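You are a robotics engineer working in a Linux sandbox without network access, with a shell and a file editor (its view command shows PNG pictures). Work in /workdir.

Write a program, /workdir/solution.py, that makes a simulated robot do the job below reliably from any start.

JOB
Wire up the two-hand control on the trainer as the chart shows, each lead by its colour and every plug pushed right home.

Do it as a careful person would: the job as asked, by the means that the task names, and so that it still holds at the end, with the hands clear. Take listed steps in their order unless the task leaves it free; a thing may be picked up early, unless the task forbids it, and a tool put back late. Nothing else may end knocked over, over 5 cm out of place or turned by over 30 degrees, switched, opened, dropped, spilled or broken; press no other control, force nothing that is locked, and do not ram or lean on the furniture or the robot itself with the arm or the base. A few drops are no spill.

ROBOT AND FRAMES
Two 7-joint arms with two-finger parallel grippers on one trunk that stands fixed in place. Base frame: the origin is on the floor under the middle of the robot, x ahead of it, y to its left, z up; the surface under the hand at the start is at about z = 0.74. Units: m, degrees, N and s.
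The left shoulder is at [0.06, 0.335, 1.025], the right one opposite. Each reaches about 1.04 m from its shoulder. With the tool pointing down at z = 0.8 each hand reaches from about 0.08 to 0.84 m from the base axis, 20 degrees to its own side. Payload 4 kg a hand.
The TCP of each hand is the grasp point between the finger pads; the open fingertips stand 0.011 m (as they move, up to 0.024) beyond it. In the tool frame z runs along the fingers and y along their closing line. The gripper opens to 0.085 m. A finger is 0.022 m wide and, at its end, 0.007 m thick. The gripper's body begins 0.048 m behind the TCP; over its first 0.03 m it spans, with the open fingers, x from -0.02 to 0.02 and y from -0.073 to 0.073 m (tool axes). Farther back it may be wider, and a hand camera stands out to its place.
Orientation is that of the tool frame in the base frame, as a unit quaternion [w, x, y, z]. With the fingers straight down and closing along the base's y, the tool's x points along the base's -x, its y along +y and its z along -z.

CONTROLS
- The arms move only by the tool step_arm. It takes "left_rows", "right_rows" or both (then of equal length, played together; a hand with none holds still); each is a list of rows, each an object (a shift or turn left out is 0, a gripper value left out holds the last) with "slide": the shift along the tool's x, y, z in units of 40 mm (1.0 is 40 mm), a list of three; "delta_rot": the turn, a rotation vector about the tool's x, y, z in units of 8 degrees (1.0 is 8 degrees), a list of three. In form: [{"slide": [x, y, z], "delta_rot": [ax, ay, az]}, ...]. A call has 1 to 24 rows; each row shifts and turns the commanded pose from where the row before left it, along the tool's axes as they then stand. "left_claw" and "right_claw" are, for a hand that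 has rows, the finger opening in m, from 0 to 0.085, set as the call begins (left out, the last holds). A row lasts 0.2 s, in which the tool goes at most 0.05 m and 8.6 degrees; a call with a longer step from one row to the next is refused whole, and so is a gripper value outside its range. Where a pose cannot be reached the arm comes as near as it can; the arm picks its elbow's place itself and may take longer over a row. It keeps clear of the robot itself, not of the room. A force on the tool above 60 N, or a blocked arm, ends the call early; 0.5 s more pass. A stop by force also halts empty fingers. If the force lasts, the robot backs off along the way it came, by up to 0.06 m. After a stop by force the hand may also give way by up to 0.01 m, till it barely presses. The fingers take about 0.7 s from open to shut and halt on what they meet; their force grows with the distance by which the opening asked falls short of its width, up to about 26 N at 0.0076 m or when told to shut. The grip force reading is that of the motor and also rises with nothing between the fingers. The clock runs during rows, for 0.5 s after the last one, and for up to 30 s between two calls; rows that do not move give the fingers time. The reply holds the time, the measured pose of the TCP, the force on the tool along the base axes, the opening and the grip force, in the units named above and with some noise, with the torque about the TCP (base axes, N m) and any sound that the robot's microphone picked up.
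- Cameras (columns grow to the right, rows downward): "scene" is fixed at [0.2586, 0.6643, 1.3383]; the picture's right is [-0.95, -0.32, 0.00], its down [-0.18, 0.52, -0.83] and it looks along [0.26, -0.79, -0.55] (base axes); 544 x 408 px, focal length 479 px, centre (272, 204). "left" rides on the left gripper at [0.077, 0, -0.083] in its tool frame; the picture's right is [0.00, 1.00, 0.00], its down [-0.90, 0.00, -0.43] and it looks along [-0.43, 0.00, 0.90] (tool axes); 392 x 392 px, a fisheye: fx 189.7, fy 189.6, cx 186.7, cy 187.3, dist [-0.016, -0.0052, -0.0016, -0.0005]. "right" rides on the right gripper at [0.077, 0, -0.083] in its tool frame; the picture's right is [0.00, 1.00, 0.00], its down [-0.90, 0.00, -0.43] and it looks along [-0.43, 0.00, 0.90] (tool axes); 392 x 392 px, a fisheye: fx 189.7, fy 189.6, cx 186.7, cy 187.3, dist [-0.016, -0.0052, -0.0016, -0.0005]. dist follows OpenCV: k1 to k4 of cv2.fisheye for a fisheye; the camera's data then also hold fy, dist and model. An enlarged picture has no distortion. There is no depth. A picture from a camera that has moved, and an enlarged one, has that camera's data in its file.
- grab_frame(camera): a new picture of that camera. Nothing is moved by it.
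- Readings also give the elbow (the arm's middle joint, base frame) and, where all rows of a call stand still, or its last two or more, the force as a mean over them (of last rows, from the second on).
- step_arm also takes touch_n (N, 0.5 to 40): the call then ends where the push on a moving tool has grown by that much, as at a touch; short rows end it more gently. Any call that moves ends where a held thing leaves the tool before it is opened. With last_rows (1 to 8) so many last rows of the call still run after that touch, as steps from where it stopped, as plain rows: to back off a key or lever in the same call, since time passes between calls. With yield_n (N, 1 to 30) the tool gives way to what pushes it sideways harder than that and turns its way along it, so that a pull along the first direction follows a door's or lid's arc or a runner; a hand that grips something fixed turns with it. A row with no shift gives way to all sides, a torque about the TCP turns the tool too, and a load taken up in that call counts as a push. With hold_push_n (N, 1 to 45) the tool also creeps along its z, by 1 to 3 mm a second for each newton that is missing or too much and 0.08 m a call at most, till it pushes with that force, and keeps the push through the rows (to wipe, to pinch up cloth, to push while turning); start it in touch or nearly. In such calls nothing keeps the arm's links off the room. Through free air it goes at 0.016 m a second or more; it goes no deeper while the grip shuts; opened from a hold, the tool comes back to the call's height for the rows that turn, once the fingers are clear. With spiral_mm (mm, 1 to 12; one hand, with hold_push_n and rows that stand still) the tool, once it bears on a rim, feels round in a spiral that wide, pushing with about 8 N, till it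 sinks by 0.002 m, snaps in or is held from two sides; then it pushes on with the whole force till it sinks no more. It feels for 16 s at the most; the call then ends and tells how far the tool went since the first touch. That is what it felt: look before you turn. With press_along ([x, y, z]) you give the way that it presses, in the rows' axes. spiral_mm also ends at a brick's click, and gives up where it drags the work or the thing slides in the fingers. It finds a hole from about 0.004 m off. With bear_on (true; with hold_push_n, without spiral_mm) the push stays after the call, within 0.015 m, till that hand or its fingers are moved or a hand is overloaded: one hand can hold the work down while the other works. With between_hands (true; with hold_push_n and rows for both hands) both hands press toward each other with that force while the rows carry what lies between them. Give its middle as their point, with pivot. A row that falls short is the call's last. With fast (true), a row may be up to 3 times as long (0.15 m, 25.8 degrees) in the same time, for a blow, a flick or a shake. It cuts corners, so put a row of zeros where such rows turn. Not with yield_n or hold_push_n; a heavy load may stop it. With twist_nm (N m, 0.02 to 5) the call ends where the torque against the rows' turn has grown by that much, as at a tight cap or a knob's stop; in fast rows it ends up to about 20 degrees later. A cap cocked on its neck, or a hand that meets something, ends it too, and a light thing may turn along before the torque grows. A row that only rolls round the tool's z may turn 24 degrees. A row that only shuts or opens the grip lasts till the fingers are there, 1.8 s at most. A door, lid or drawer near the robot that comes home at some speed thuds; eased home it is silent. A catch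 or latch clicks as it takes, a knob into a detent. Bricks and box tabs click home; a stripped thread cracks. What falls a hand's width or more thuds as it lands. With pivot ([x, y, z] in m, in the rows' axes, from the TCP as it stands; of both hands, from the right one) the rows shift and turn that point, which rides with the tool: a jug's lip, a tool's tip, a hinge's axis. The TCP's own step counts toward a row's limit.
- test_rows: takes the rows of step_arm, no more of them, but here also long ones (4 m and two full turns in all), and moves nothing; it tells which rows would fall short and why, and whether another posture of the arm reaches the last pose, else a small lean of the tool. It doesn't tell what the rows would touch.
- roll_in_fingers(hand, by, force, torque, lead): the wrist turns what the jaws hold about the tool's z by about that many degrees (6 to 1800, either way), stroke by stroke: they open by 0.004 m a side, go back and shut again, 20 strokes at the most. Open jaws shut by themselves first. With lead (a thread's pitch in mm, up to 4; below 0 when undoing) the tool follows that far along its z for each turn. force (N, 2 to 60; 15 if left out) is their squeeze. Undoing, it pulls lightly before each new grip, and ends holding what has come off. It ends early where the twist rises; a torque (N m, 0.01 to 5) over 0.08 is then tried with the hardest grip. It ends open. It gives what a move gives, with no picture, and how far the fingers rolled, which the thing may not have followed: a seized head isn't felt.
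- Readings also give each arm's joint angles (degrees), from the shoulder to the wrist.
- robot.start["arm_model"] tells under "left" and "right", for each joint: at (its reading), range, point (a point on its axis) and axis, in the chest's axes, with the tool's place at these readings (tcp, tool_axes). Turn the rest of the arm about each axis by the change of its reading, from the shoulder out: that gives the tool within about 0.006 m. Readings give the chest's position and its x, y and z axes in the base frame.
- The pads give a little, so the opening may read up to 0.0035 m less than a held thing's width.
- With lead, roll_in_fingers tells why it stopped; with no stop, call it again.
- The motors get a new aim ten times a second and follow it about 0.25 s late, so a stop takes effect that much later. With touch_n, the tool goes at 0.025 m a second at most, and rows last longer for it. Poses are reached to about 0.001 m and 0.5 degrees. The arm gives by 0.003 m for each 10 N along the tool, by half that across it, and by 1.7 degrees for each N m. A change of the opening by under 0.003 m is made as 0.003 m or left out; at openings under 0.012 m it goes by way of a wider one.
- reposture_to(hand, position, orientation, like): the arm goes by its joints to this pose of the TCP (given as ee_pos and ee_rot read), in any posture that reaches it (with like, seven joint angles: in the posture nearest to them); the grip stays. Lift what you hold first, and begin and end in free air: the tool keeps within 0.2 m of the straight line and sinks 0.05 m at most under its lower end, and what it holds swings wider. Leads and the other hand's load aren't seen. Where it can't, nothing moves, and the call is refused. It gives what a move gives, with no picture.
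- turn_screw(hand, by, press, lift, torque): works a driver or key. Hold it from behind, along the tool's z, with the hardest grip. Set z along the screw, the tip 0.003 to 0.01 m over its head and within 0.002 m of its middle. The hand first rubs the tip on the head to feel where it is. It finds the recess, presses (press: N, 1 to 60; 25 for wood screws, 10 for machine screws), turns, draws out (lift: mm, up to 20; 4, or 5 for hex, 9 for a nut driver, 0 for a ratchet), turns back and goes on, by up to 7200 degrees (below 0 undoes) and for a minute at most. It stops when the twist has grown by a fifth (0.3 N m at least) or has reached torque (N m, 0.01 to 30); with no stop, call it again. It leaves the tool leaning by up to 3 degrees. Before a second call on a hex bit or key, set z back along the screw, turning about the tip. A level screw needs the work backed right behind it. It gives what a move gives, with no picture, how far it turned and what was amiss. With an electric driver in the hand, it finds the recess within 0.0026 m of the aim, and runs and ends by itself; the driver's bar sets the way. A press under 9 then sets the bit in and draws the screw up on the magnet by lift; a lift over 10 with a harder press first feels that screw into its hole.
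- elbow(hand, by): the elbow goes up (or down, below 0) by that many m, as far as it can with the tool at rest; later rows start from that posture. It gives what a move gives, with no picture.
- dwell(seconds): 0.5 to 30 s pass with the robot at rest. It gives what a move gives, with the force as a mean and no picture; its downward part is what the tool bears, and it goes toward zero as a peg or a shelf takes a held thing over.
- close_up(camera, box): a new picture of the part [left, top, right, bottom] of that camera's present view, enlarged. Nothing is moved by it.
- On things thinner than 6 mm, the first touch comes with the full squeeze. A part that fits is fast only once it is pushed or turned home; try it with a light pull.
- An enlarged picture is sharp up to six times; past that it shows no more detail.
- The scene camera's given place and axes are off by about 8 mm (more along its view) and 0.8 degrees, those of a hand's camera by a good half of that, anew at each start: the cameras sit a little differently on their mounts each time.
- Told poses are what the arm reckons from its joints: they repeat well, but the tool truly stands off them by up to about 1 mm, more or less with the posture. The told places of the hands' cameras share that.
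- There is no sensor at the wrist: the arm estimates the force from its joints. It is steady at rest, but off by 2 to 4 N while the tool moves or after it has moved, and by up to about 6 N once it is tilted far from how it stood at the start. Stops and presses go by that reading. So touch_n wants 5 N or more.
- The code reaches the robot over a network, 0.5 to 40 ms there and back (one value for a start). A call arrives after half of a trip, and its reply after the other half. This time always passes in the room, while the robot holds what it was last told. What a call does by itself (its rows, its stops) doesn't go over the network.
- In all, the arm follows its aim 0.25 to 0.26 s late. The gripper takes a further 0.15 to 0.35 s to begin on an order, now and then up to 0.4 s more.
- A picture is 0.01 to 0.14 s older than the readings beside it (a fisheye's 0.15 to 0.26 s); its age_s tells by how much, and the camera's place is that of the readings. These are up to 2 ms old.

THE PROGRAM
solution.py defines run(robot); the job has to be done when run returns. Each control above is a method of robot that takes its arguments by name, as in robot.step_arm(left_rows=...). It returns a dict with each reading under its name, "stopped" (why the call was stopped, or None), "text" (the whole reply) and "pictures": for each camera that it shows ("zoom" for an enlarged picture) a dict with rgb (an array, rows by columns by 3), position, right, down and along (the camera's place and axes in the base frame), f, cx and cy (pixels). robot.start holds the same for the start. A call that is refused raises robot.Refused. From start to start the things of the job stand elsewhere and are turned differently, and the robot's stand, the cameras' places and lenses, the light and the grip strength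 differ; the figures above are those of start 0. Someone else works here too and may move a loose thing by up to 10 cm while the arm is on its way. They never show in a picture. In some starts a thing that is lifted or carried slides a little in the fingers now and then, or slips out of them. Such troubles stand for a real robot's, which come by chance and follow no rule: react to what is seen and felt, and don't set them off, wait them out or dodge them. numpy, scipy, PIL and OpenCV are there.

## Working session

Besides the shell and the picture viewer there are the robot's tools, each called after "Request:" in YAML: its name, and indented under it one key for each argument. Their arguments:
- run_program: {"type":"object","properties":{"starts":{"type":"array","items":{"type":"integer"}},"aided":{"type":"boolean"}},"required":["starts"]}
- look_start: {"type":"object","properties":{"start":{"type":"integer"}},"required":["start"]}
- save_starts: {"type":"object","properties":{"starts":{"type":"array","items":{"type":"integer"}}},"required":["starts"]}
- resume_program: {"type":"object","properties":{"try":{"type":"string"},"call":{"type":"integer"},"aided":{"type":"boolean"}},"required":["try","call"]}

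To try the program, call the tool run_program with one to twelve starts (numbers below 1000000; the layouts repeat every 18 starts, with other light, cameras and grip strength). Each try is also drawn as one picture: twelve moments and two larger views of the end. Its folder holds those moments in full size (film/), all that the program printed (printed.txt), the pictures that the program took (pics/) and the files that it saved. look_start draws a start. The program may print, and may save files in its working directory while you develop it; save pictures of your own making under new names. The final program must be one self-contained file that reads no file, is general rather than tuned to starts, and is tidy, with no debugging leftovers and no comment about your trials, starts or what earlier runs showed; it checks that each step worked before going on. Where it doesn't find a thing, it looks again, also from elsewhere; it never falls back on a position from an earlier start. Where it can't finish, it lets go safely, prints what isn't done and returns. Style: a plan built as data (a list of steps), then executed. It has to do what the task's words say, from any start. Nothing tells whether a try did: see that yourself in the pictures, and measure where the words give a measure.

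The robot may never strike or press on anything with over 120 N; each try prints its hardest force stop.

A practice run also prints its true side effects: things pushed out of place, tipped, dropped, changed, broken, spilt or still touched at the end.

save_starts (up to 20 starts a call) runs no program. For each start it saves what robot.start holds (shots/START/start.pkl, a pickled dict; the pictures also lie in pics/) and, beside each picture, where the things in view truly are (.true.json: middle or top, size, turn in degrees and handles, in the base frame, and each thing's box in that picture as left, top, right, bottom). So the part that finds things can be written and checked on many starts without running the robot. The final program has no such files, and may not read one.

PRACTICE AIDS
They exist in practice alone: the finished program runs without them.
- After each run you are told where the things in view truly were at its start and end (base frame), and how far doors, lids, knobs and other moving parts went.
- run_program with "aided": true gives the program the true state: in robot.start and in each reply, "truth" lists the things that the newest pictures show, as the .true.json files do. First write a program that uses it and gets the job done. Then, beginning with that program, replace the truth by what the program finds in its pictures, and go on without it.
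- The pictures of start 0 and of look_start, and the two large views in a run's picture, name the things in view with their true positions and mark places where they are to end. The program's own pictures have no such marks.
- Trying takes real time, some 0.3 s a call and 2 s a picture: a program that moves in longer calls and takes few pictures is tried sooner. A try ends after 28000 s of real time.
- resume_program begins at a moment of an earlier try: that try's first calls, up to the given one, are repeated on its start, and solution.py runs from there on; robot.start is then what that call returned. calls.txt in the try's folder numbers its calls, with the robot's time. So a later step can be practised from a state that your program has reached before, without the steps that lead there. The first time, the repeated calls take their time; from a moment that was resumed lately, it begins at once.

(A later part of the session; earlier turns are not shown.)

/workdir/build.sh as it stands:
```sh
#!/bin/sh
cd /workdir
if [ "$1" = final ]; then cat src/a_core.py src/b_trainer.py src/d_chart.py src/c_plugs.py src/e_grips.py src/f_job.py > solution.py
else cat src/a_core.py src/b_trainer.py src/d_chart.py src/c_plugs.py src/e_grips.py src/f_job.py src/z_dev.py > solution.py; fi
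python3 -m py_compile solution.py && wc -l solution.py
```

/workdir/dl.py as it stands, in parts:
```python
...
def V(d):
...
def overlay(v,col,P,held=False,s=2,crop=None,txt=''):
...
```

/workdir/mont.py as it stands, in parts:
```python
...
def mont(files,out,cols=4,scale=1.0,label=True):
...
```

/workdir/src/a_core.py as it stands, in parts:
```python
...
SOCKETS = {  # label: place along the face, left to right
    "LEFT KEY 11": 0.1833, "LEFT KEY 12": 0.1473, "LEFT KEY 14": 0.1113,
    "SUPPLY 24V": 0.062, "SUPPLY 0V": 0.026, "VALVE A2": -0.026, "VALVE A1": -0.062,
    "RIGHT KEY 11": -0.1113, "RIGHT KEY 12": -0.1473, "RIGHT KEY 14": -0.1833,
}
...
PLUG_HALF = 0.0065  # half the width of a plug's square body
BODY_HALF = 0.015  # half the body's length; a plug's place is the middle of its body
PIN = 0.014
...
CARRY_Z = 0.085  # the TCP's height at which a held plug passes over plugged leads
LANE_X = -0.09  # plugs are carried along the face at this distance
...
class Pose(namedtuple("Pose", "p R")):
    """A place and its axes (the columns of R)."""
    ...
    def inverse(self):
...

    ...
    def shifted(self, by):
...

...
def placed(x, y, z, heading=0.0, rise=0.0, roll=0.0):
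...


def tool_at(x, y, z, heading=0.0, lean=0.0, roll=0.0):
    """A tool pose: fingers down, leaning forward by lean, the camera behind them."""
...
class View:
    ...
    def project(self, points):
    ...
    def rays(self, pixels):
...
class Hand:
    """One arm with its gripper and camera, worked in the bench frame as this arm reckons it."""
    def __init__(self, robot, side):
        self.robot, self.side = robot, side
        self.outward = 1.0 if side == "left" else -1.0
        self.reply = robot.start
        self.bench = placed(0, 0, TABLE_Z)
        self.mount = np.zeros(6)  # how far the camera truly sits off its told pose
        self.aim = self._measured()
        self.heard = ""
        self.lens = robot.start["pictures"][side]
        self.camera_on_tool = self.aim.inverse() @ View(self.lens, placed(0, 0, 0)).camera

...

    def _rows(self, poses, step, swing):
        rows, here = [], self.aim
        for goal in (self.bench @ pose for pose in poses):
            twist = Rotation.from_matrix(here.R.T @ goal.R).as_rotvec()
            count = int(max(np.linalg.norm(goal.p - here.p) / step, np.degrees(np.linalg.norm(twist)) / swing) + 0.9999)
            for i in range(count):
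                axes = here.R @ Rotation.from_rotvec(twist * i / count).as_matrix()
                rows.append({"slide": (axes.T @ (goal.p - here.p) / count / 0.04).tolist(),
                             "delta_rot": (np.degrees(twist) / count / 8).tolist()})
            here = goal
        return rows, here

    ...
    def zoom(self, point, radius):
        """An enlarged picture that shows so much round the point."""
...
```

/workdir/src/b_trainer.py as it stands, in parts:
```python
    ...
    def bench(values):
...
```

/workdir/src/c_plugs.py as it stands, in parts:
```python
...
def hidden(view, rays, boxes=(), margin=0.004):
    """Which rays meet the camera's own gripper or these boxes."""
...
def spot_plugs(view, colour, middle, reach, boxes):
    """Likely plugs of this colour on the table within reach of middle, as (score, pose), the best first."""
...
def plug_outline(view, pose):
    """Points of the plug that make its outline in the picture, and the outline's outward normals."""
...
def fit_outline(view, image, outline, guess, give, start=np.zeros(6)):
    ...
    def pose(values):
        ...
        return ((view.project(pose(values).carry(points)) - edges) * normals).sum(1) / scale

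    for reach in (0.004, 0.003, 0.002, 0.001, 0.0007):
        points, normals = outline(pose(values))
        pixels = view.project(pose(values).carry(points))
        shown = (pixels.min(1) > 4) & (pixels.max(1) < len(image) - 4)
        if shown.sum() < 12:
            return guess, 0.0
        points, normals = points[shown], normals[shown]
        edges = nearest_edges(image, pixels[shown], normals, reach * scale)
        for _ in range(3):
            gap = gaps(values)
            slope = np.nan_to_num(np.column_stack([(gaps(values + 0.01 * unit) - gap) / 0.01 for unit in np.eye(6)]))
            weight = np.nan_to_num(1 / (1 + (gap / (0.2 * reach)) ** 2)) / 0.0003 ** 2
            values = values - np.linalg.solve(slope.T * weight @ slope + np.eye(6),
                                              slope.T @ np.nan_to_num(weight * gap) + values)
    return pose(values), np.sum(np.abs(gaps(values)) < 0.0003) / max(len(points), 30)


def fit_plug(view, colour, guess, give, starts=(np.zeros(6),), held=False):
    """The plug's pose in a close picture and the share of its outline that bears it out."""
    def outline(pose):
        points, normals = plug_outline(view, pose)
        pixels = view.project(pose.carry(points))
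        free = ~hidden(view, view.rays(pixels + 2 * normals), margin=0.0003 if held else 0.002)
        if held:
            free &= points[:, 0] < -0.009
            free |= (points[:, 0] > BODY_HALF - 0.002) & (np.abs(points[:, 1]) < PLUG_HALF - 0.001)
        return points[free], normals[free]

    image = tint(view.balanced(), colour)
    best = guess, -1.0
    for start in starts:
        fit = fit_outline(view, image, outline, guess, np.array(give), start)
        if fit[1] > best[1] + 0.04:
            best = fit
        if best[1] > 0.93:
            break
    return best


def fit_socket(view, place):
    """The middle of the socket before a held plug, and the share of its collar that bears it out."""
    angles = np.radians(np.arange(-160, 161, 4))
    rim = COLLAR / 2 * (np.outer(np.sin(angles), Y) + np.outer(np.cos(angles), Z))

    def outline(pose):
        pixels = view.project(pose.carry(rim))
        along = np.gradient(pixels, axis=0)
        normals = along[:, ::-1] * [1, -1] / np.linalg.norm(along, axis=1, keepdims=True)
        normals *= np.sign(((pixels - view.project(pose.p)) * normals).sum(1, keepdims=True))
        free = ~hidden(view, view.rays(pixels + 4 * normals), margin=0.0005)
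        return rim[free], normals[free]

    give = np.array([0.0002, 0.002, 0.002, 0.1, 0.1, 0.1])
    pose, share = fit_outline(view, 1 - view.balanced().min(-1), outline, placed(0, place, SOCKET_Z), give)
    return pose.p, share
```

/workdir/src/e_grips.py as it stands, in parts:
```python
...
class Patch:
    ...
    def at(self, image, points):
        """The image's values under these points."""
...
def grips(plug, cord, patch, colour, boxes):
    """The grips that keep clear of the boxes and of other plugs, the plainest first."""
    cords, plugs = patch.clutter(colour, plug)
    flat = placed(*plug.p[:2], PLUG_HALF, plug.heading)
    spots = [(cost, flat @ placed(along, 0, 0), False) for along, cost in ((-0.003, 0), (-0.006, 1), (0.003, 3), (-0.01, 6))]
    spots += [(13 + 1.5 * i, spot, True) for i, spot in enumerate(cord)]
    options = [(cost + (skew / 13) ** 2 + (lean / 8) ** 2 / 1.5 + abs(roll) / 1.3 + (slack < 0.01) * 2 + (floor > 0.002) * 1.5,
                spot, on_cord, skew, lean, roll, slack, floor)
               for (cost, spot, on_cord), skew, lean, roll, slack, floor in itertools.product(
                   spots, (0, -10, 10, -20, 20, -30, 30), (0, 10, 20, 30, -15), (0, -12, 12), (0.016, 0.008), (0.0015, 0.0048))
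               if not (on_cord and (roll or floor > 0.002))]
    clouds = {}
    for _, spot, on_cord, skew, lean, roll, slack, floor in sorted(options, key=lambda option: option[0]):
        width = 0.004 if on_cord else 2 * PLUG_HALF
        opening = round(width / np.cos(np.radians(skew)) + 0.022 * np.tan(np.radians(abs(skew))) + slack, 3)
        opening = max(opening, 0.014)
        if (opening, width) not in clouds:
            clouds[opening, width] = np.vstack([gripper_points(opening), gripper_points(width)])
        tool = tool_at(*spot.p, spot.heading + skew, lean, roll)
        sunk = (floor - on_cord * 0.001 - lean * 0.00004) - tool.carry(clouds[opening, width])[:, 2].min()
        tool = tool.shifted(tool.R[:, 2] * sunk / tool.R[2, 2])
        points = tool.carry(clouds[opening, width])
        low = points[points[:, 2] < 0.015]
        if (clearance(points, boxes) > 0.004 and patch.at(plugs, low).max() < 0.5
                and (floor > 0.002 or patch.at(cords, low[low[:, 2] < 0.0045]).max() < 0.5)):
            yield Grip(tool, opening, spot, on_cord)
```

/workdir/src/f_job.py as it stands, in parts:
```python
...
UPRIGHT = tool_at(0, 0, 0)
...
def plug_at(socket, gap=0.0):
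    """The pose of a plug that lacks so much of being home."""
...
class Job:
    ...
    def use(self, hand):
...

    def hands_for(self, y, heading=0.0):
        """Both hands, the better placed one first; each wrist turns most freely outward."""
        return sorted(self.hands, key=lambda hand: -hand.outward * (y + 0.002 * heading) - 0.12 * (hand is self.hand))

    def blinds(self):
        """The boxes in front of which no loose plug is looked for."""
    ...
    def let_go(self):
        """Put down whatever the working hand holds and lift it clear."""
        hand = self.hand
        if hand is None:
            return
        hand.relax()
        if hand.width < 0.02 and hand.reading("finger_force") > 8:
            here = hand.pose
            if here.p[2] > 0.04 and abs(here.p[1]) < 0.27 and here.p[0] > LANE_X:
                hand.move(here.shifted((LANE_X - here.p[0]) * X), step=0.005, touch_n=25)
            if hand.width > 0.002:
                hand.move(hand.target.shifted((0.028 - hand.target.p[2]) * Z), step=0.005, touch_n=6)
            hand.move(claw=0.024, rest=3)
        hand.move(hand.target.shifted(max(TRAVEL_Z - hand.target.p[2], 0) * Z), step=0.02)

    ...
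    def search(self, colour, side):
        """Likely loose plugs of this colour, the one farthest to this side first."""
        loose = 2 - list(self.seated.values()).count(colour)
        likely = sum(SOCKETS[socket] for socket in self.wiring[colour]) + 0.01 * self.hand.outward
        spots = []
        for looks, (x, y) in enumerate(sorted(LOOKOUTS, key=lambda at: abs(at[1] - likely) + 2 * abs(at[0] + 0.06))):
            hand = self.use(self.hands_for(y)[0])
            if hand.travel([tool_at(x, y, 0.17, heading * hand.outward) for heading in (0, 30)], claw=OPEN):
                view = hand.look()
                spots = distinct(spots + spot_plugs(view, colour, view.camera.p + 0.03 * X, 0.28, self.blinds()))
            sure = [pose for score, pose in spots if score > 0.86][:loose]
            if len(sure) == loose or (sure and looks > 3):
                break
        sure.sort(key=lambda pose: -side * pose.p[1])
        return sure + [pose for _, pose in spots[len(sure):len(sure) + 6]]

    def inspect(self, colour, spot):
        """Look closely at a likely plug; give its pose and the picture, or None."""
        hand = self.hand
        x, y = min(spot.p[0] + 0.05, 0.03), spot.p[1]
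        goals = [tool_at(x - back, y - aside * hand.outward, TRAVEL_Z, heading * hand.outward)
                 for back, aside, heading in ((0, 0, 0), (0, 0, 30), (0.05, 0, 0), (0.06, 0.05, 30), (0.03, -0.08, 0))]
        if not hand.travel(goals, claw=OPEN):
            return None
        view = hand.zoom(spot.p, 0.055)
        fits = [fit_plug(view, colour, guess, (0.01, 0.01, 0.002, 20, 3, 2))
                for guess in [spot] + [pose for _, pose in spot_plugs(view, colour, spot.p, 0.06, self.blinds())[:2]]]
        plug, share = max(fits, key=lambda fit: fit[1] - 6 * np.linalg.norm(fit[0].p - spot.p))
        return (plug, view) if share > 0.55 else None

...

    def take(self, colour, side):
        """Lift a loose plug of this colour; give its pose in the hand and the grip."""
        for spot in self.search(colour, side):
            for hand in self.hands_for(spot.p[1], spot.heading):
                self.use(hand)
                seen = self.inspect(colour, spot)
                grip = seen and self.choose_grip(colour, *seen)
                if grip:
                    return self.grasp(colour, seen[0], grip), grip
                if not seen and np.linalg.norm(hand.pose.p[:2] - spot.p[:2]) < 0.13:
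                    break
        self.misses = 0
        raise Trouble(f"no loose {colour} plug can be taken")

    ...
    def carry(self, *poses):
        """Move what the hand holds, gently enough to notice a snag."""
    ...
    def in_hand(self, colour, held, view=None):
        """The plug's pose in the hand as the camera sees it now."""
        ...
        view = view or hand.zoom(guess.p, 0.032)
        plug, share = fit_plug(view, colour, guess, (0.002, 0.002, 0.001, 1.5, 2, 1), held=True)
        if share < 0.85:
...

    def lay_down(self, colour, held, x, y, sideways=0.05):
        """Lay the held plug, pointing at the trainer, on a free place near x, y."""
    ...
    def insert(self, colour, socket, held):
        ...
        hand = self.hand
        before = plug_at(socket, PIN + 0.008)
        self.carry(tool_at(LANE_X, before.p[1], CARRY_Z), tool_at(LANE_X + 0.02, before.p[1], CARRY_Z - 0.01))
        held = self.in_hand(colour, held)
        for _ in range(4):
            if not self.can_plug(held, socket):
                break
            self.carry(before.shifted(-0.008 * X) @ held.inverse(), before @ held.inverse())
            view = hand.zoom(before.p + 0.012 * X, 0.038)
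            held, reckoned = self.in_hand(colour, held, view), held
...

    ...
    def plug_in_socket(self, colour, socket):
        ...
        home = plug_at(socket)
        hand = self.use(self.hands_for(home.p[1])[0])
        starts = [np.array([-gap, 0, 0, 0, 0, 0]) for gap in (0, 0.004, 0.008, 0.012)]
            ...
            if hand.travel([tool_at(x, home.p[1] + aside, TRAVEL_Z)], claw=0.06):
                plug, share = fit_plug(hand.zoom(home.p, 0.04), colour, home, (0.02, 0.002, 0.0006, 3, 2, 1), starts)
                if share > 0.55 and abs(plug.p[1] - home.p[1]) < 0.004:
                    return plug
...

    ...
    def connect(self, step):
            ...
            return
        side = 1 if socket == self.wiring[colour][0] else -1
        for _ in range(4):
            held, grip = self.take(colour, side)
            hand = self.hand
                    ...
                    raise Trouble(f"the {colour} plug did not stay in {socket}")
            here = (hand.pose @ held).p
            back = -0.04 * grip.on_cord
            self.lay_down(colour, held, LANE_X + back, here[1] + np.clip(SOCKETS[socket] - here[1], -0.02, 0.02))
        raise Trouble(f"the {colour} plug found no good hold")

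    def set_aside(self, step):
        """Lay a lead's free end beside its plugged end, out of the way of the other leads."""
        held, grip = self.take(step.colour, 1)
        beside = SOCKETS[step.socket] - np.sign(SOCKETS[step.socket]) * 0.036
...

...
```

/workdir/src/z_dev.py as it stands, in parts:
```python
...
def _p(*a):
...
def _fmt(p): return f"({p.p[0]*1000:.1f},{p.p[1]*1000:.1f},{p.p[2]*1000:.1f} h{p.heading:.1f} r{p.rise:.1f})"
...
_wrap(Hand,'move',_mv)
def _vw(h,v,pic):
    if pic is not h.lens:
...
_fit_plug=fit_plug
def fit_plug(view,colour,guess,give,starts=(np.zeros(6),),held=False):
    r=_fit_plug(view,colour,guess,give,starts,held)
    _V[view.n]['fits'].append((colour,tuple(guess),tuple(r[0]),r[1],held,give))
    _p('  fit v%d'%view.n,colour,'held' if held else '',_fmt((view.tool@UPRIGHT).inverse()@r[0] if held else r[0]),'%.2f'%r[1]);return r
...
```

```bash
cd /workdir && python3 - <<'E'
s=open('src/a_core.py').read()
s=s.replace("""        self.lens = robot.start["pictures"][side]
""","""        self.shoulder = np.add(robot.start["chest position"], robot.start["arm_model"][side]["point"][1])
        self.lens = robot.start["pictures"][side]
""")
s=s.replace("""    def _rows(self, poses, step, swing):""","""    def stretch(self, place):
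        \"\"\"How far out from the shoulder the place lies.\"\"\"
        return np.linalg.norm((self.bench.carry(place) - self.shoulder)[:2])

    def _rows(self, poses, step, swing):""")
open('src/a_core.py','w').write(s)

s=open('src/f_job.py').read()
s=s.replace('''    def hands_for(self, y, heading=0.0):
        """Both hands, the better placed one first; each wrist turns most freely outward."""
        return sorted(self.hands, key=lambda hand: -hand.outward * (y + 0.002 * heading) - 0.12 * (hand is self.hand))
''','''    def hands_for(self, *places, heading=0.0):
        """Both hands, the one that is better placed for these places first; each wrist turns most freely outward."""
        return sorted(self.hands, key=lambda hand: max(map(hand.stretch, places))
                      - 0.0006 * heading * hand.outward - 0.06 * (hand is self.hand))
''')
s=s.replace("self.use(self.hands_for(y)[0])","self.use(self.hands_for([x, y, 0])[0])")
s=s.replace("self.use(self.hands_for(home.p[1])[0])","self.use(self.hands_for(home.p)[0])")
s=s.replace('''    def take(self, colour, side):
        """Lift a loose plug of this colour; give its pose in the hand and the grip."""
        for spot in self.search(colour, side):
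            for hand in self.hands_for(spot.p[1], spot.heading):''','''    def take(self, colour, socket):
        """Lift the loose plug that is to go to this socket; give its pose in the hand and the grip."""
        for spot in self.search(colour, 1 if socket == self.wiring[colour][0] else -1):
            for hand in self.hands_for(spot.p, plug_at(socket).p, heading=spot.heading):''')
s=s.replace('''        side = 1 if socket == self.wiring[colour][0] else -1
        for _ in range(4):
            held, grip = self.take(colour, side)''','''        for _ in range(4):
            held, grip = self.take(colour, socket)''')
s=s.replace("held, grip = self.take(step.colour, 1)","held, grip = self.take(step.colour, step.socket)")
s=s.replace('''        fits = [fit_plug(view, colour, guess, (0.01, 0.01, 0.002, 20, 3, 2))
                for guess in [spot] + [pose for _, pose in spot_plugs(view, colour, spot.p, 0.06, self.blinds())[:2]]]
        plug, share = max(fits, key=lambda fit: fit[1] - 6 * np.linalg.norm(fit[0].p - spot.p))
''','''        guesses = [pose for _, pose in spot_plugs(view, colour, spot.p, 0.06, self.blinds())[:2]] + [spot]
        plug, share = max((fit_loose_plug(view, colour, guess) for guess in guesses),
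                          key=lambda fit: fit[1] - 6 * np.linalg.norm((fit[0].p - spot.p)[:2]))
''')
open('src/f_job.py','w').write(s)

s=open('src/c_plugs.py').read()
s=s.replace('''def fit_socket(view, place):''','''def fit_loose_plug(view, colour, spot):
    """As fit_plug, for a plug that shows at this spot: it lies on the table or, failing that, on cords."""
    best = fit_plug(view, colour, spot, (0.01, 0.01, 0.002, 20, 3, 2))
    sight = (view.camera.p - spot.p) / (view.camera.p - spot.p)[2]
    for height, rise in itertools.product((0.006, 0.014, 0.024), (0, 20, -20)):
        if best[1] > 0.88:
            break
        fit = fit_plug(view, colour, spot.shifted(height * sight) @ placed(0, 0, 0, 0, rise), (0.01, 0.01, 0.006, 20, 12, 12))
        if fit[1] > best[1] + 0.06 and fit[0].p[2] > PLUG_HALF - 0.002:
            best = fit
    return best


def fit_socket(view, place):''')
open('src/c_plugs.py','w').write(s)

s=open('src/e_grips.py').read()
s=s.replace('''    flat = placed(*plug.p[:2], PLUG_HALF, plug.heading)
    spots = [(cost, flat @ placed(along, 0, 0), False) for along''','''    propped = plug.p[2] > PLUG_HALF + 0.003
    lying = placed(*plug.p, plug.heading, plug.rise) if propped else placed(*plug.p[:2], PLUG_HALF, plug.heading)
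    spots = [(cost, lying @ placed(along, 0, 0), False) for along''')
s=s.replace('''        tool = tool_at(*spot.p, spot.heading + skew, lean, roll)
        sunk = (floor - on_cord * 0.001 - lean * 0.00004) - tool.carry(clouds[opening, width])[:, 2].min()
''','''        tool = tool_at(*spot.p, spot.heading + skew, lean + spot.rise, roll)
        under = max(spot.p[2] - PLUG_HALF - 0.00018 * abs(spot.rise), 0)
        sunk = under + floor - on_cord * 0.001 - lean * 0.00004 - tool.carry(clouds[opening, width])[:, 2].min()
''')
s=s.replace("low = points[points[:, 2] < 0.015]","low = points[points[:, 2] < under + 0.015]")
s=s.replace('''                and (floor > 0.002 or patch.at(cords, low[low[:, 2] < 0.0045]).max() < 0.5)):''','''                and (floor > 0.002 or patch.at(cords, low[low[:, 2] < under + 0.0045]).max() < 0.5)):''')
open('src/e_grips.py','w').write(s)
E
cat > t16.py <<'E'
exec(open('dl.py').read())
import sys
VS=pickle.load(open('runs/012_start21/views.pkl','rb'))
ims=[]
for n in (119,120,122,105,109):
    d=VS[n];v=V(d)
    sp=spot_plugs(v,'black',Pose(*d['fits'][0][1]).p,0.06,[])
    t=time.time();P,sh=fit_loose_plug(v,'black',sp[0][1])
    print(n,P.p*1000,P.heading,P.rise,sh,time.time()-t)
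    ims.append(overlay(v,'black',P,s=1,txt=f'{n} {sh:.2f}'))
VS=pickle.load(open('runs/011_start0/views.pkl','rb'))
for n in (24,65,37):
    d=VS[n];v=V(d);f=d['fits'][0]
    ims.append(overlay(v,f[0],Pose(*f[2]),s=1,txt=f'{n} {f[3]:.2f}'))
mont(ims,'v/m.png',4,1.0)
E
python3 t16.py; ./build.sh
```

```text
119 [-81.5 -57.2  15.8] -12.356897950453549 2.089308038470382 0.8524590163934426 1.3221182823181152
120 [-80.9 -57.3  15. ] -12.216326349129508 2.058183537838027 0.8264462809917356 1.3164112567901611
122 [-83.8 -57.4  23.9] -13.629927778087433 22.740871328383623 1.0 0.6266164779663086
105 [-77.6  31.7   6.5] 20.76864544565781 0.5098715499974678 0.8583333333333333 1.2490665912628174
109 [-65.7  46.6   5.5] 28.47426831752889 0.08163788065309484 0.36666666666666664 1.200404405593872
1230 solution.py
```

View /workdir/v/m.png

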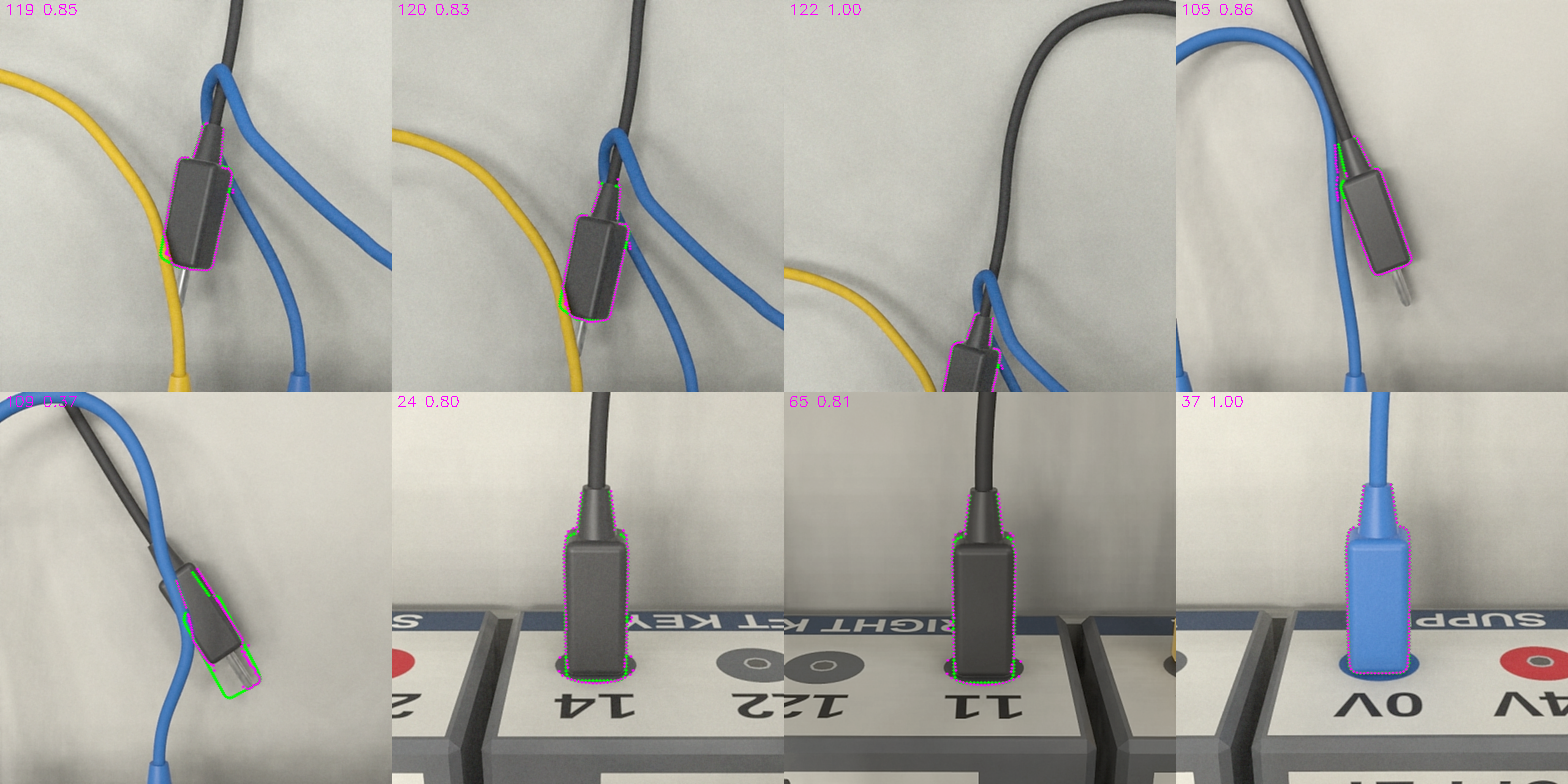

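```bash
cd /workdir && python3 - <<'E'
s=open('src/c_plugs.py').read()
s=s.replace('''        points, normals = points[shown], normals[shown]
''','''        points, normals, count = points[shown], normals[shown], max(len(points), 30)
''')
s=s.replace("< 0.0003) / max(len(points), 30)","< 0.0003) / count")
s=s.replace('''def fit_plug(view, colour, guess, give, starts=(np.zeros(6),), held=False):
    """The plug's pose in a close picture and the share of its outline that bears it out."""
    def outline(pose):
        points, normals = plug_outline(view, pose)
        pixels = view.project(pose.carry(points))
        free = ~hidden(view, view.rays(pixels + 2 * normals), margin=0.0003 if held else 0.002)
        if held:
            free &= points[:, 0] < -0.009
            free |= (points[:, 0] > BODY_HALF - 0.002) & (np.abs(points[:, 1]) < PLUG_HALF - 0.001)
        return points[free], normals[free]
''','''def fit_plug(view, colour, guess, give, starts=(np.zeros(6),), where="loose"):
    """The pose of a loose, held or plugged plug in a close picture, and the share of its outline that bears it out."""
    def outline(pose):
        points, normals = plug_outline(view, pose)
        pixels = view.project(pose.carry(points))
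        free = ~hidden(view, view.rays(pixels + 2 * normals), margin=0.0003 if where == "held" else 0.002)
        if where == "held":
            free &= points[:, 0] < -0.009
            free |= (points[:, 0] > BODY_HALF - 0.002) & (np.abs(points[:, 1]) < PLUG_HALF - 0.001)
        if where == "plugged":
            free &= points[:, 0] < 0.002
        return points[free], normals[free]
''')
open('src/c_plugs.py','w').write(s)
s=open('src/f_job.py').read()
s=s.replace("held=True)",'where="held")')
s=s.replace('''                plug, share = fit_plug(hand.zoom(home.p, 0.04), colour, home, (0.02, 0.002, 0.0006, 3, 2, 1), starts)
''','''                view = hand.zoom(home.p, 0.04)
                plug, share = fit_plug(view, colour, home, (0.02, 0.002, 0.0006, 3, 2, 1), starts, "plugged")
''')
s=s.replace('''            hand = self.hand
            if not grip.on_cord and self.can_plug''','''            hand = self.hand
            here = (hand.pose @ held).p
            if not grip.on_cord and self.can_plug''')
s=s.replace('''            here = (hand.pose @ held).p
            back = -0.04 * grip.on_cord
            self.lay_down(colour, held, LANE_X + back, here[1] + np.clip(SOCKETS[socket] - here[1], -0.02, 0.02))
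''','''            self.lay_down(colour, held, LANE_X - 0.04 * grip.on_cord, here[1])
''')
open('src/f_job.py','w').write(s)
s=open('src/z_dev.py').read()
s=s.replace('''def fit_plug(view,colour,guess,give,starts=(np.zeros(6),),held=False):
    r=_fit_plug(view,colour,guess,give,starts,held)
''','''def fit_plug(view,colour,guess,give,starts=(np.zeros(6),),where='loose'):
    r=_fit_plug(view,colour,guess,give,starts,where);held=where=='held'
    if where=='loose' and r[1]<0.5 and give[0]==0.01:return r
''')
s=s.replace('''def _vw(h''','''_reaches=Hand.reaches
def _re(h,*p):
    r=_reaches(h,*p)
    if not r:_p('  noreach',h.side,_fmt(p[-1]@UPRIGHT))
    return r
Hand.reaches=_re
def _vw(h''')
open('src/z_dev.py','w').write(s)
E
cat > t16.py <<'E'
exec(open('dl.py').read())
starts = [np.array([-gap, 0, 0, 0, 0, 0]) for gap in (0, 0.004, 0.008, 0.012)]
for r in sorted(glob.glob('runs/01[12]*/views.pkl')):
    VS=pickle.load(open(r,'rb'));o={}
    for d in VS:
        for f in d['fits']:
            if f[5][0]==0.02:
                P,sh=fit_plug(V(d),f[0],Pose(*f[1]),f[5],starts,'plugged')
                o.setdefault(f[0],[]).append('%.1f/%.2f'%(P.p[0]*1000+15,sh))
    print(r,*[f"\n  {k} {' '.join(v)}" for k,v in o.items()])
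E
python3 t16.py; ./build.sh
```

```text
runs/011_start0/views.pkl 
  black 0.9/0.99 0.7/0.99 0.4/0.99 0.7/1.00 
  blue 0.3/1.00 0.3/1.00 0.3/1.00 -0.0/1.00 
  yellow 0.6/1.00 1.1/1.00 0.5/1.00 1.1/1.00 
  red 0.4/1.00 1.0/1.00 0.9/1.00 0.2/1.00
runs/012_start19/views.pkl 
  black 0.6/0.99 0.7/0.99 -0.1/0.99 0.6/0.99 
  blue 0.2/1.00 0.3/1.00 0.9/1.00 0.8/1.00 
  yellow 0.6/1.00 1.0/1.00 0.5/1.00 1.0/1.00 
  red 0.8/1.00 0.8/1.00 0.9/1.00 0.7/1.00
runs/012_start20/views.pkl 
  black 0.4/0.99 -4.7/1.00 1.7/0.99 0.5/0.99 0.7/0.99 
  blue 0.4/1.00 0.6/1.00 0.4/1.00 0.2/1.00 
  yellow 1.0/1.00 1.4/1.00 1.1/1.00 0.9/1.00 
  red 0.2/1.00 0.5/1.00 0.6/1.00 0.8/1.00
runs/012_start21/views.pkl 
  black 0.8/0.99 0.8/0.99 
  blue -0.0/1.00 0.4/1.00 -0.2/0.85 0.5/1.00 
  yellow 0.4/1.00 1.0/1.00 0.3/1.00 0.6/1.00 
  red 0.3/1.00 0.7/1.00 0.9/1.00 0.4/1.00
runs/012_start23/views.pkl 
  black 0.4/0.96 0.7/1.00 0.8/0.97 0.5/1.00 
  blue 0.4/1.00 0.2/1.00 0.4/1.00 0.3/1.00 
  yellow 1.0/1.00 0.7/1.00 0.4/1.00 0.7/1.00 
  red 0.4/1.00 0.4/1.00 0.3/1.00 0.5/1.00
1239 solution.py
```

```bash
cd /workdir && awk '/== connect black RIGHT/{f=1} /== connect red/{f=0} f' runs/012_start20/log.txt | cut -c1-190 | head -40; echo; grep -h "^.*push\|spiral\|lay_down\|^.*grip" runs/012_start{19,20,23}/log.txt | cut -c1-150
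```

```text
[267] == connect black RIGHT KEY 11
[268] search ('black', -1) ['(-101.4,69.5,6.5 h20.0 r0.0)', '(-237.4,101.5,6.5 h90.0 r0.0)', '(-169.4,145.5,6.5 h40.0 r0.0)']
[277]   fit v55 black  (-104.5,70.8,6.5 h20.3 r1.6) 1.00
[277]   fit v55 black  (-104.6,70.7,7.3 h20.2 r1.5) 1.00
[277]   fit v55 black  (-155.6,47.3,6.4 h-151.7 r0.2) 0.25
[277] grip left (-104.5,70.8,6.5 h20.3 r1.6) along -3 skew -0 lean -2 roll -1 w 29 z 25.7 
[280]   fit v57 black  (-104.3,71.0,5.4 h20.2 r1.5) 1.00
[288] held (3.3,0.0,-20.1 h0.0 r1.7) 0.0133
[298]   fit v58 black held (2.9,1.0,-20.2 h-0.2 r1.6) 0.95
[300]   fit v59 black held (3.0,0.7,-19.1 h-0.3 r3.4) 0.75
[300]   fit v59 black held (2.3,0.8,-18.5 h-0.1 r4.0) 0.90
[300]   socket [-0.1  0.3 -0.3] 1.00
[305] start (-32.8,-111.6,58.3 h0.2 r-4.1)
[307]   move left {'step': 0.002} (-29.2,-112.6,56.5 h-0.0 r-4.9) F [-11.1   1.4  -0.4] w 0.0129  
[316]   move left {'rest': 6, 'hold_push_n': 22, 'spiral_mm': 4, 'press_along': [-0.996128356620614, 0.0006517819603684287, -0.08790831767580444]} (-22.2,-112.5,63.2 h0.4 r-8.0) F [-2.3  1.3
[319]   move left {'step': 0.002} (-21.2,-113.0,62.9 h-0.1 r-9.6) F [-26.4  10.4   5.4] w 0.0133  
[321]   move left {'step': 0.002} (-18.7,-112.8,61.4 h-0.2 r-9.6) F [-27.2   9.7   3.6] w 0.0133  
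[322]   move left {'step': 0.002} (-16.1,-112.9,60.1 h-0.4 r-9.4) F [-30.5  10.3   3.3] w 0.0133  
[324] push True  end (-16.3,-112.5,59.7 h0.2 r-8.1)
[337]   fit v60 black  (-19.7,-111.5,40.1 h-0.1 r0.1) 0.98
[342] start (-23.2,-111.0,58.6 h0.1 r-0.2)
[344]   move right {'step': 0.002} (-17.1,-111.1,59.0 h0.3 r-1.1) F [-17.4   0.5   4.2] w 0.0133  ['heard: snap']
[346] push True heard: snap end (-17.5,-111.2,58.6 h0.1 r-0.2)
[351]   fit v61 black  (-11.7,-111.0,40.4 h-0.1 r0.9) 0.80
[484] == connect black RIGHT KEY 11
[486]   fit v87 black  (-12.8,-111.0,40.4 h-0.1 r0.9) 0.76
[486] == connect yellow RIGHT KEY 14
[488]   fit v88 yellow  (-14.1,-182.8,40.1 h0.0 r-0.4) 1.00

[50] grip left (-78.6,105.7,6.8 h-28.5 r2.1) along -3 skew -0 lean -2 roll -1 w 29 z 25.7 
[78] push True heard: snap end (-16.9,111.4,59.6 h-0.1 r-1.1)
[93] grip right (-174.1,-70.8,6.4 h-28.4 r0.9) along -6 skew -0 lean -1 roll -1 w 29 z 25.7 
[104] lay_down (-0.1, np.float64(0.0753), 0.012)
[124] grip right (-99.5,-51.4,6.3 h17.3 r0.7) along -3 skew -0 lean -1 roll -0 w 29 z 25.7 
[151] push True heard: snap end (-17.0,25.7,59.0 h0.1 r0.2)
[160] grip right (-74.6,-88.2,6.4 h-50.0 r0.0) along -3 skew -0 lean -0 roll -1 w 29 z 25.7 
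[190] push True heard: snap end (-17.4,-26.1,58.9 h0.1 r-0.3)
[200] grip right (-18.0,-244.2,5.7 h25.4 r1.4) along -3 skew 0 lean -1 roll 1 w 29 z 25.7 
[235] push True heard: snap end (-16.9,-62.4,59.9 h0.2 r-0.8)
[244] grip right (-92.4,-212.9,5.8 h-55.2 r0.3) along -3 skew -0 lean -0 roll -4 w 29 z 25.7 
[274] push True heard: snap end (-15.7,-183.9,59.1 h0.3 r-2.1)
[290] grip left (-101.7,71.9,6.8 h22.4 r1.7) along -3 skew 0 lean -2 roll 0 w 29 z 25.7 
[325] push True heard: snap end (-16.8,-111.7,59.9 h-0.0 r-0.8)
[345] grip left (-152.8,257.1,6.2 h-33.3 r1.4) along -3 skew -0 lean -1 roll -1 w 29 z 25.7 
[378] push True heard: snap end (-17.3,61.6,59.6 h0.1 r-0.2)
[387] grip left (-124.1,223.4,6.1 h73.4 r-0.4) along -3 skew 0 lean 0 roll -0 w 29 z 25.7 
[415] push True heard: snap end (-17.1,183.1,59.3 h-0.4 r-0.0)
[51] grip left (-92.8,190.6,7.0 h-2.0 r1.9) along -3 skew 0 lean -2 roll 0 w 29 z 25.7 
[81] push True heard: snap end (-16.2,111.2,59.7 h0.1 r-0.5)
[90] grip left (-100.7,-11.9,7.0 h10.1 r0.6) along -3 skew 0 lean -1 roll 1 w 29 z 29.0 
[101] lay_down (-0.1, np.float64(0.0753), 0.012)
[118] grip left (-27.5,-14.6,6.1 h-13.0 r1.3) along -3 skew 0 lean -1 roll 0 w 29 z 29.0 
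[146] push True heard: snap end (-16.6,25.7,62.5 h-0.1 r-0.3)
[161] grip right (-62.4,-60.5,6.3 h-30.5 r1.1) along -3 skew -0 lean -1 roll -1 w 29 z 25.7 
[186] push True heard: snap end (-16.7,-25.8,59.5 h0.1 r0.1)
[196] grip right (-149.7,-186.9,6.5 h33.4 r1.5) along -3 skew 0 lean -1 roll 2 w 29 z 25.7 
[226] push True heard: snap end (-17.0,-61.7,59.4 h-0.1 r-0.9)
[235] grip right (-101.5,-215.3,5.8 h-60.1 r0.4) along -3 skew -0 lean -0 roll -3 w 29 z 25.7 
[262] push True heard: snap end (-16.6,-183.0,59.1 h0.4 r-0.7)
[277] grip left (-104.5,70.8,6.5 h20.3 r1.6) along -3 skew -0 lean -2 roll -1 w 29 z 25.7 
[316]   move left {'rest': 6, 'hold_push_n': 22, 'spiral_mm': 4, 'press_along': [-0.996128356620614, 0.0006517819603684287, -0.08790831767580444]} (-2
[324] push True  end (-16.3,-112.5,59.7 h0.2 r-8.1)
[346] push True heard: snap end (-17.5,-111.2,58.6 h0.1 r-0.2)
[360] grip left (38.9,262.7,6.4 h18.3 r-1.1) along -3 skew -0 lean -14 roll -0 w 21 z 31.6 
[378] lay_down (-0.09, np.float64(0.2424276060206991))
[392] grip left (-87.6,243.2,6.2 h-1.8 r1.0) along -3 skew 0 lean -1 roll 0 w 29 z 29.0 
[424] push True heard: snap end (-16.9,61.5,62.5 h-0.5 r0.2)
[433] grip left (-106.5,219.6,6.1 h63.0 r0.6) along -3 skew 0 lean -1 roll 2 w 29 z 25.7 
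[464] push True heard: snap end (-16.5,183.2,58.5 h-0.5 r1.1)
[49] grip left (-60.6,168.7,7.8 h-12.0 r2.2) along -3 skew -0 lean -2 roll -0 w 29 z 25.7 
[77] push True heard: snap end (-17.0,111.6,59.3 h-0.1 r-0.9)
[86] grip left (-102.4,-30.2,6.8 h10.3 r0.9) along -3 skew -0 lean -1 roll -1 w 29 z 25.7 
[96] lay_down (-0.1, np.float64(0.0753), 0.012)
[121] grip right (-102.5,-108.0,6.5 h35.2 r0.5) along -3 skew 0 lean -0 roll 0 w 29 z 25.7 
[152] push True heard: snap end (-18.0,26.7,59.3 h0.0 r0.5)
[161] grip right (-88.5,-100.9,6.6 h-55.6 r0.4) along -3 skew -0 lean -0 roll -1 w 29 z 25.7 
[191] push True heard: snap end (-16.8,-25.3,59.6 h0.4 r0.3)
[208] grip right (69.0,-295.1,7.2 h-10.9 r0.5) along -3 skew -0 lean -1 roll -1 w 29 z 25.7 
[246] push True heard: snap end (-17.4,-61.1,59.3 h0.0 r0.1)
[256] grip right (-112.9,-222.8,6.4 h-67.1 r0.3) along -3 skew -0 lean -0 roll -2 w 29 z 25.7 
[285] push True heard: snap end (-16.5,-182.9,59.7 h0.4 r-0.9)
[301] grip left (-104.4,72.7,6.4 h21.9 r1.4) along -3 skew 0 lean -1 roll 1 w 29 z 25.7 
[333] push True heard: snap end (-16.4,-111.4,60.0 h-0.1 r-1.5)
[362] grip left (23.9,235.8,6.9 h9.8 r0.1) along -45 skew -0 lean 10 roll 1 w 20 z 25.8 CORD
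[381] lay_down (-0.13, np.float64(0.20765625515158093))
[396] grip left (-84.4,207.2,7.0 h-0.5 r1.7) along -3 skew 0 lean -2 roll 0 w 29 z 25.7 
[428] push True heard: snap end (-17.7,62.1,59.1 h-0.2 r-1.0)
[438] grip left (-91.5,212.5,7.1 h54.4 r0.3) along -3 skew -0 lean -0 roll -0 w 29 z 25.7 
[465] push True heard: snap end (-17.9,183.3,58.9 h-0.5 r0.2)
```

```bash
cd /workdir && cat > t17.py <<'E'
exec(open('dl.py').read())
import sys
VS=pickle.load(open(sys.argv[1]+'/views.pkl','rb'));ims=[]
for n in map(int,sys.argv[3:]):
    d=VS[n];v=V(d)
    if d['fits']:
        f=max(d['fits'],key=lambda f:f[3])
        ims.append(overlay(v,f[0],Pose(*f[2]),s=int(sys.argv[2]),txt=f'{n} {f[3]:.2f}'))
    else: ims.append(cv2.resize(v.rgb[...,::-1],None,fx=int(sys.argv[2]),fy=int(sys.argv[2])))
mont(ims,'v/m.png',min(len(ims),4//int(sys.argv[2])),1.0)
E
python3 t17.py runs/012_start20 2 58 59; grep -h " held " runs/01[12]*/log.txt | grep fit | awk '{print $4,$NF}' | sort | awk '{a[$1]=a[$1]" "$2} END{for(k in a)print k,a[k]}'
```

```text
red  0.94 0.94 1.00 1.00 1.00 1.00 1.00 1.00 1.00 1.00 1.00 1.00 1.00 1.00 1.00 1.00 1.00 1.00 1.00 1.00
yellow  0.97 1.00 1.00 1.00 1.00 1.00 1.00 1.00 1.00 1.00 1.00 1.00 1.00 1.00 1.00 1.00 1.00 1.00 1.00 1.00
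black  0.75 0.88 0.90 0.90 0.90 0.91 0.92 0.95 0.98 1.00 1.00 1.00 1.00 1.00 1.00 1.00 1.00 1.00 1.00 1.00 1.00 1.00 1.00 1.00
blue  0.92 0.92 0.94 1.00 1.00 1.00 1.00 1.00 1.00 1.00 1.00 1.00 1.00 1.00 1.00 1.00 1.00 1.00 1.00 1.00
```

View /workdir/v/m.png

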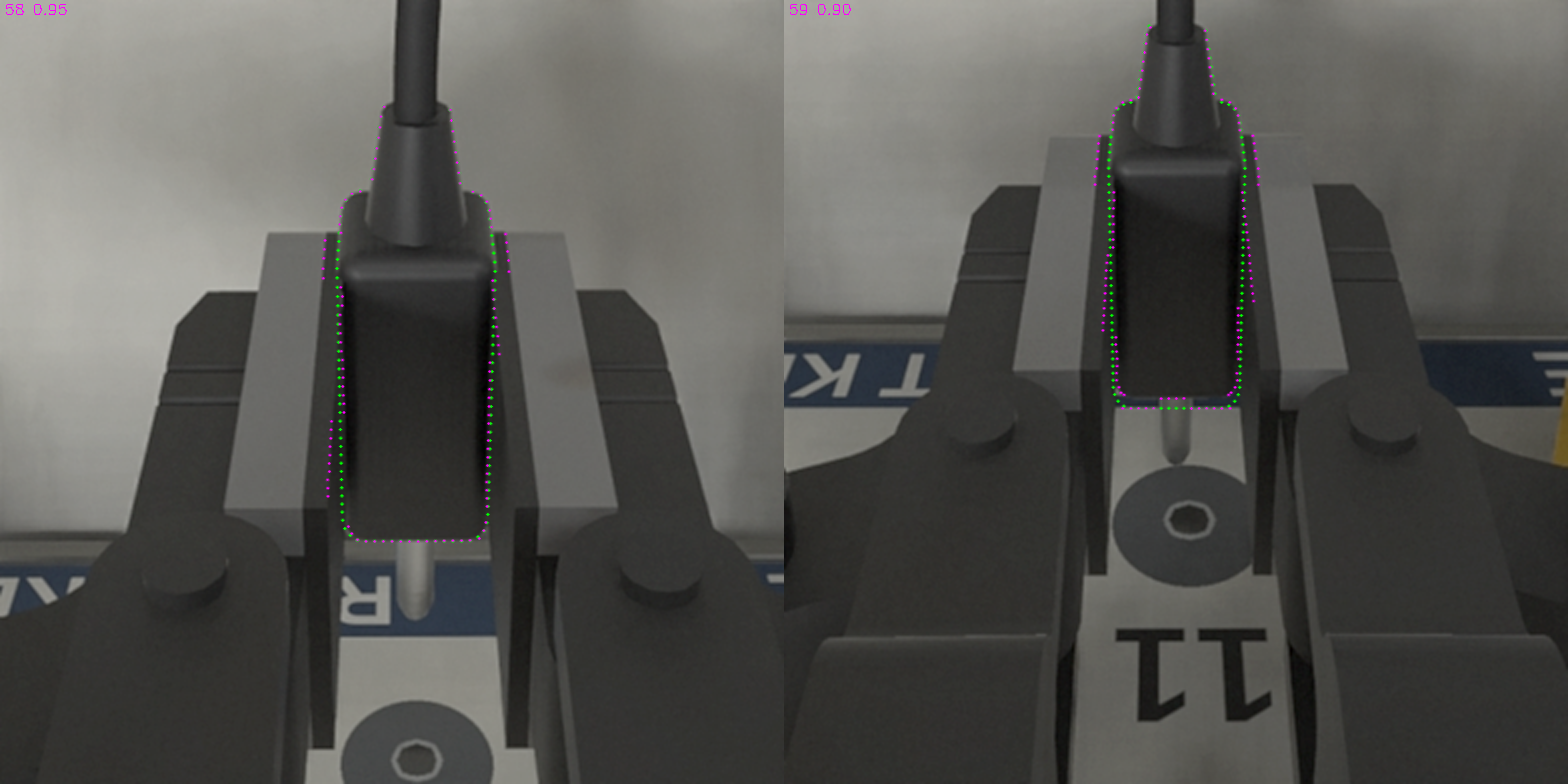

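```bash
cd /workdir && python3 - <<'E'
s=open('src/f_job.py').read()
s=s.replace('''        before = plug_at(socket, PIN + 0.008)
        self.carry(tool_at(LANE_X, before.p[1], CARRY_Z), tool_at(LANE_X + 0.02, before.p[1], CARRY_Z - 0.01))
''','''        before = plug_at(socket, PIN + 0.0047)  # from here the plug's front shows against the bare panel
        self.carry(tool_at(LANE_X, before.p[1], CARRY_Z), tool_at(LANE_X - 0.005, before.p[1], CARRY_Z - 0.01))
''')
s=s.replace("self.carry(before.shifted(-0.008 * X) @ held.inverse(), before @ held.inverse())","self.carry(before.shifted(-0.012 * X + 0.004 * Z) @ held.inverse(), before @ held.inverse())")
s=s.replace("view = hand.zoom(before.p + 0.012 * X, 0.038)","view = hand.zoom(before.p + 0.010 * X, 0.037)")
open('src/f_job.py','w').write(s)
E
./build.sh
```

```text
1239 solution.py
```

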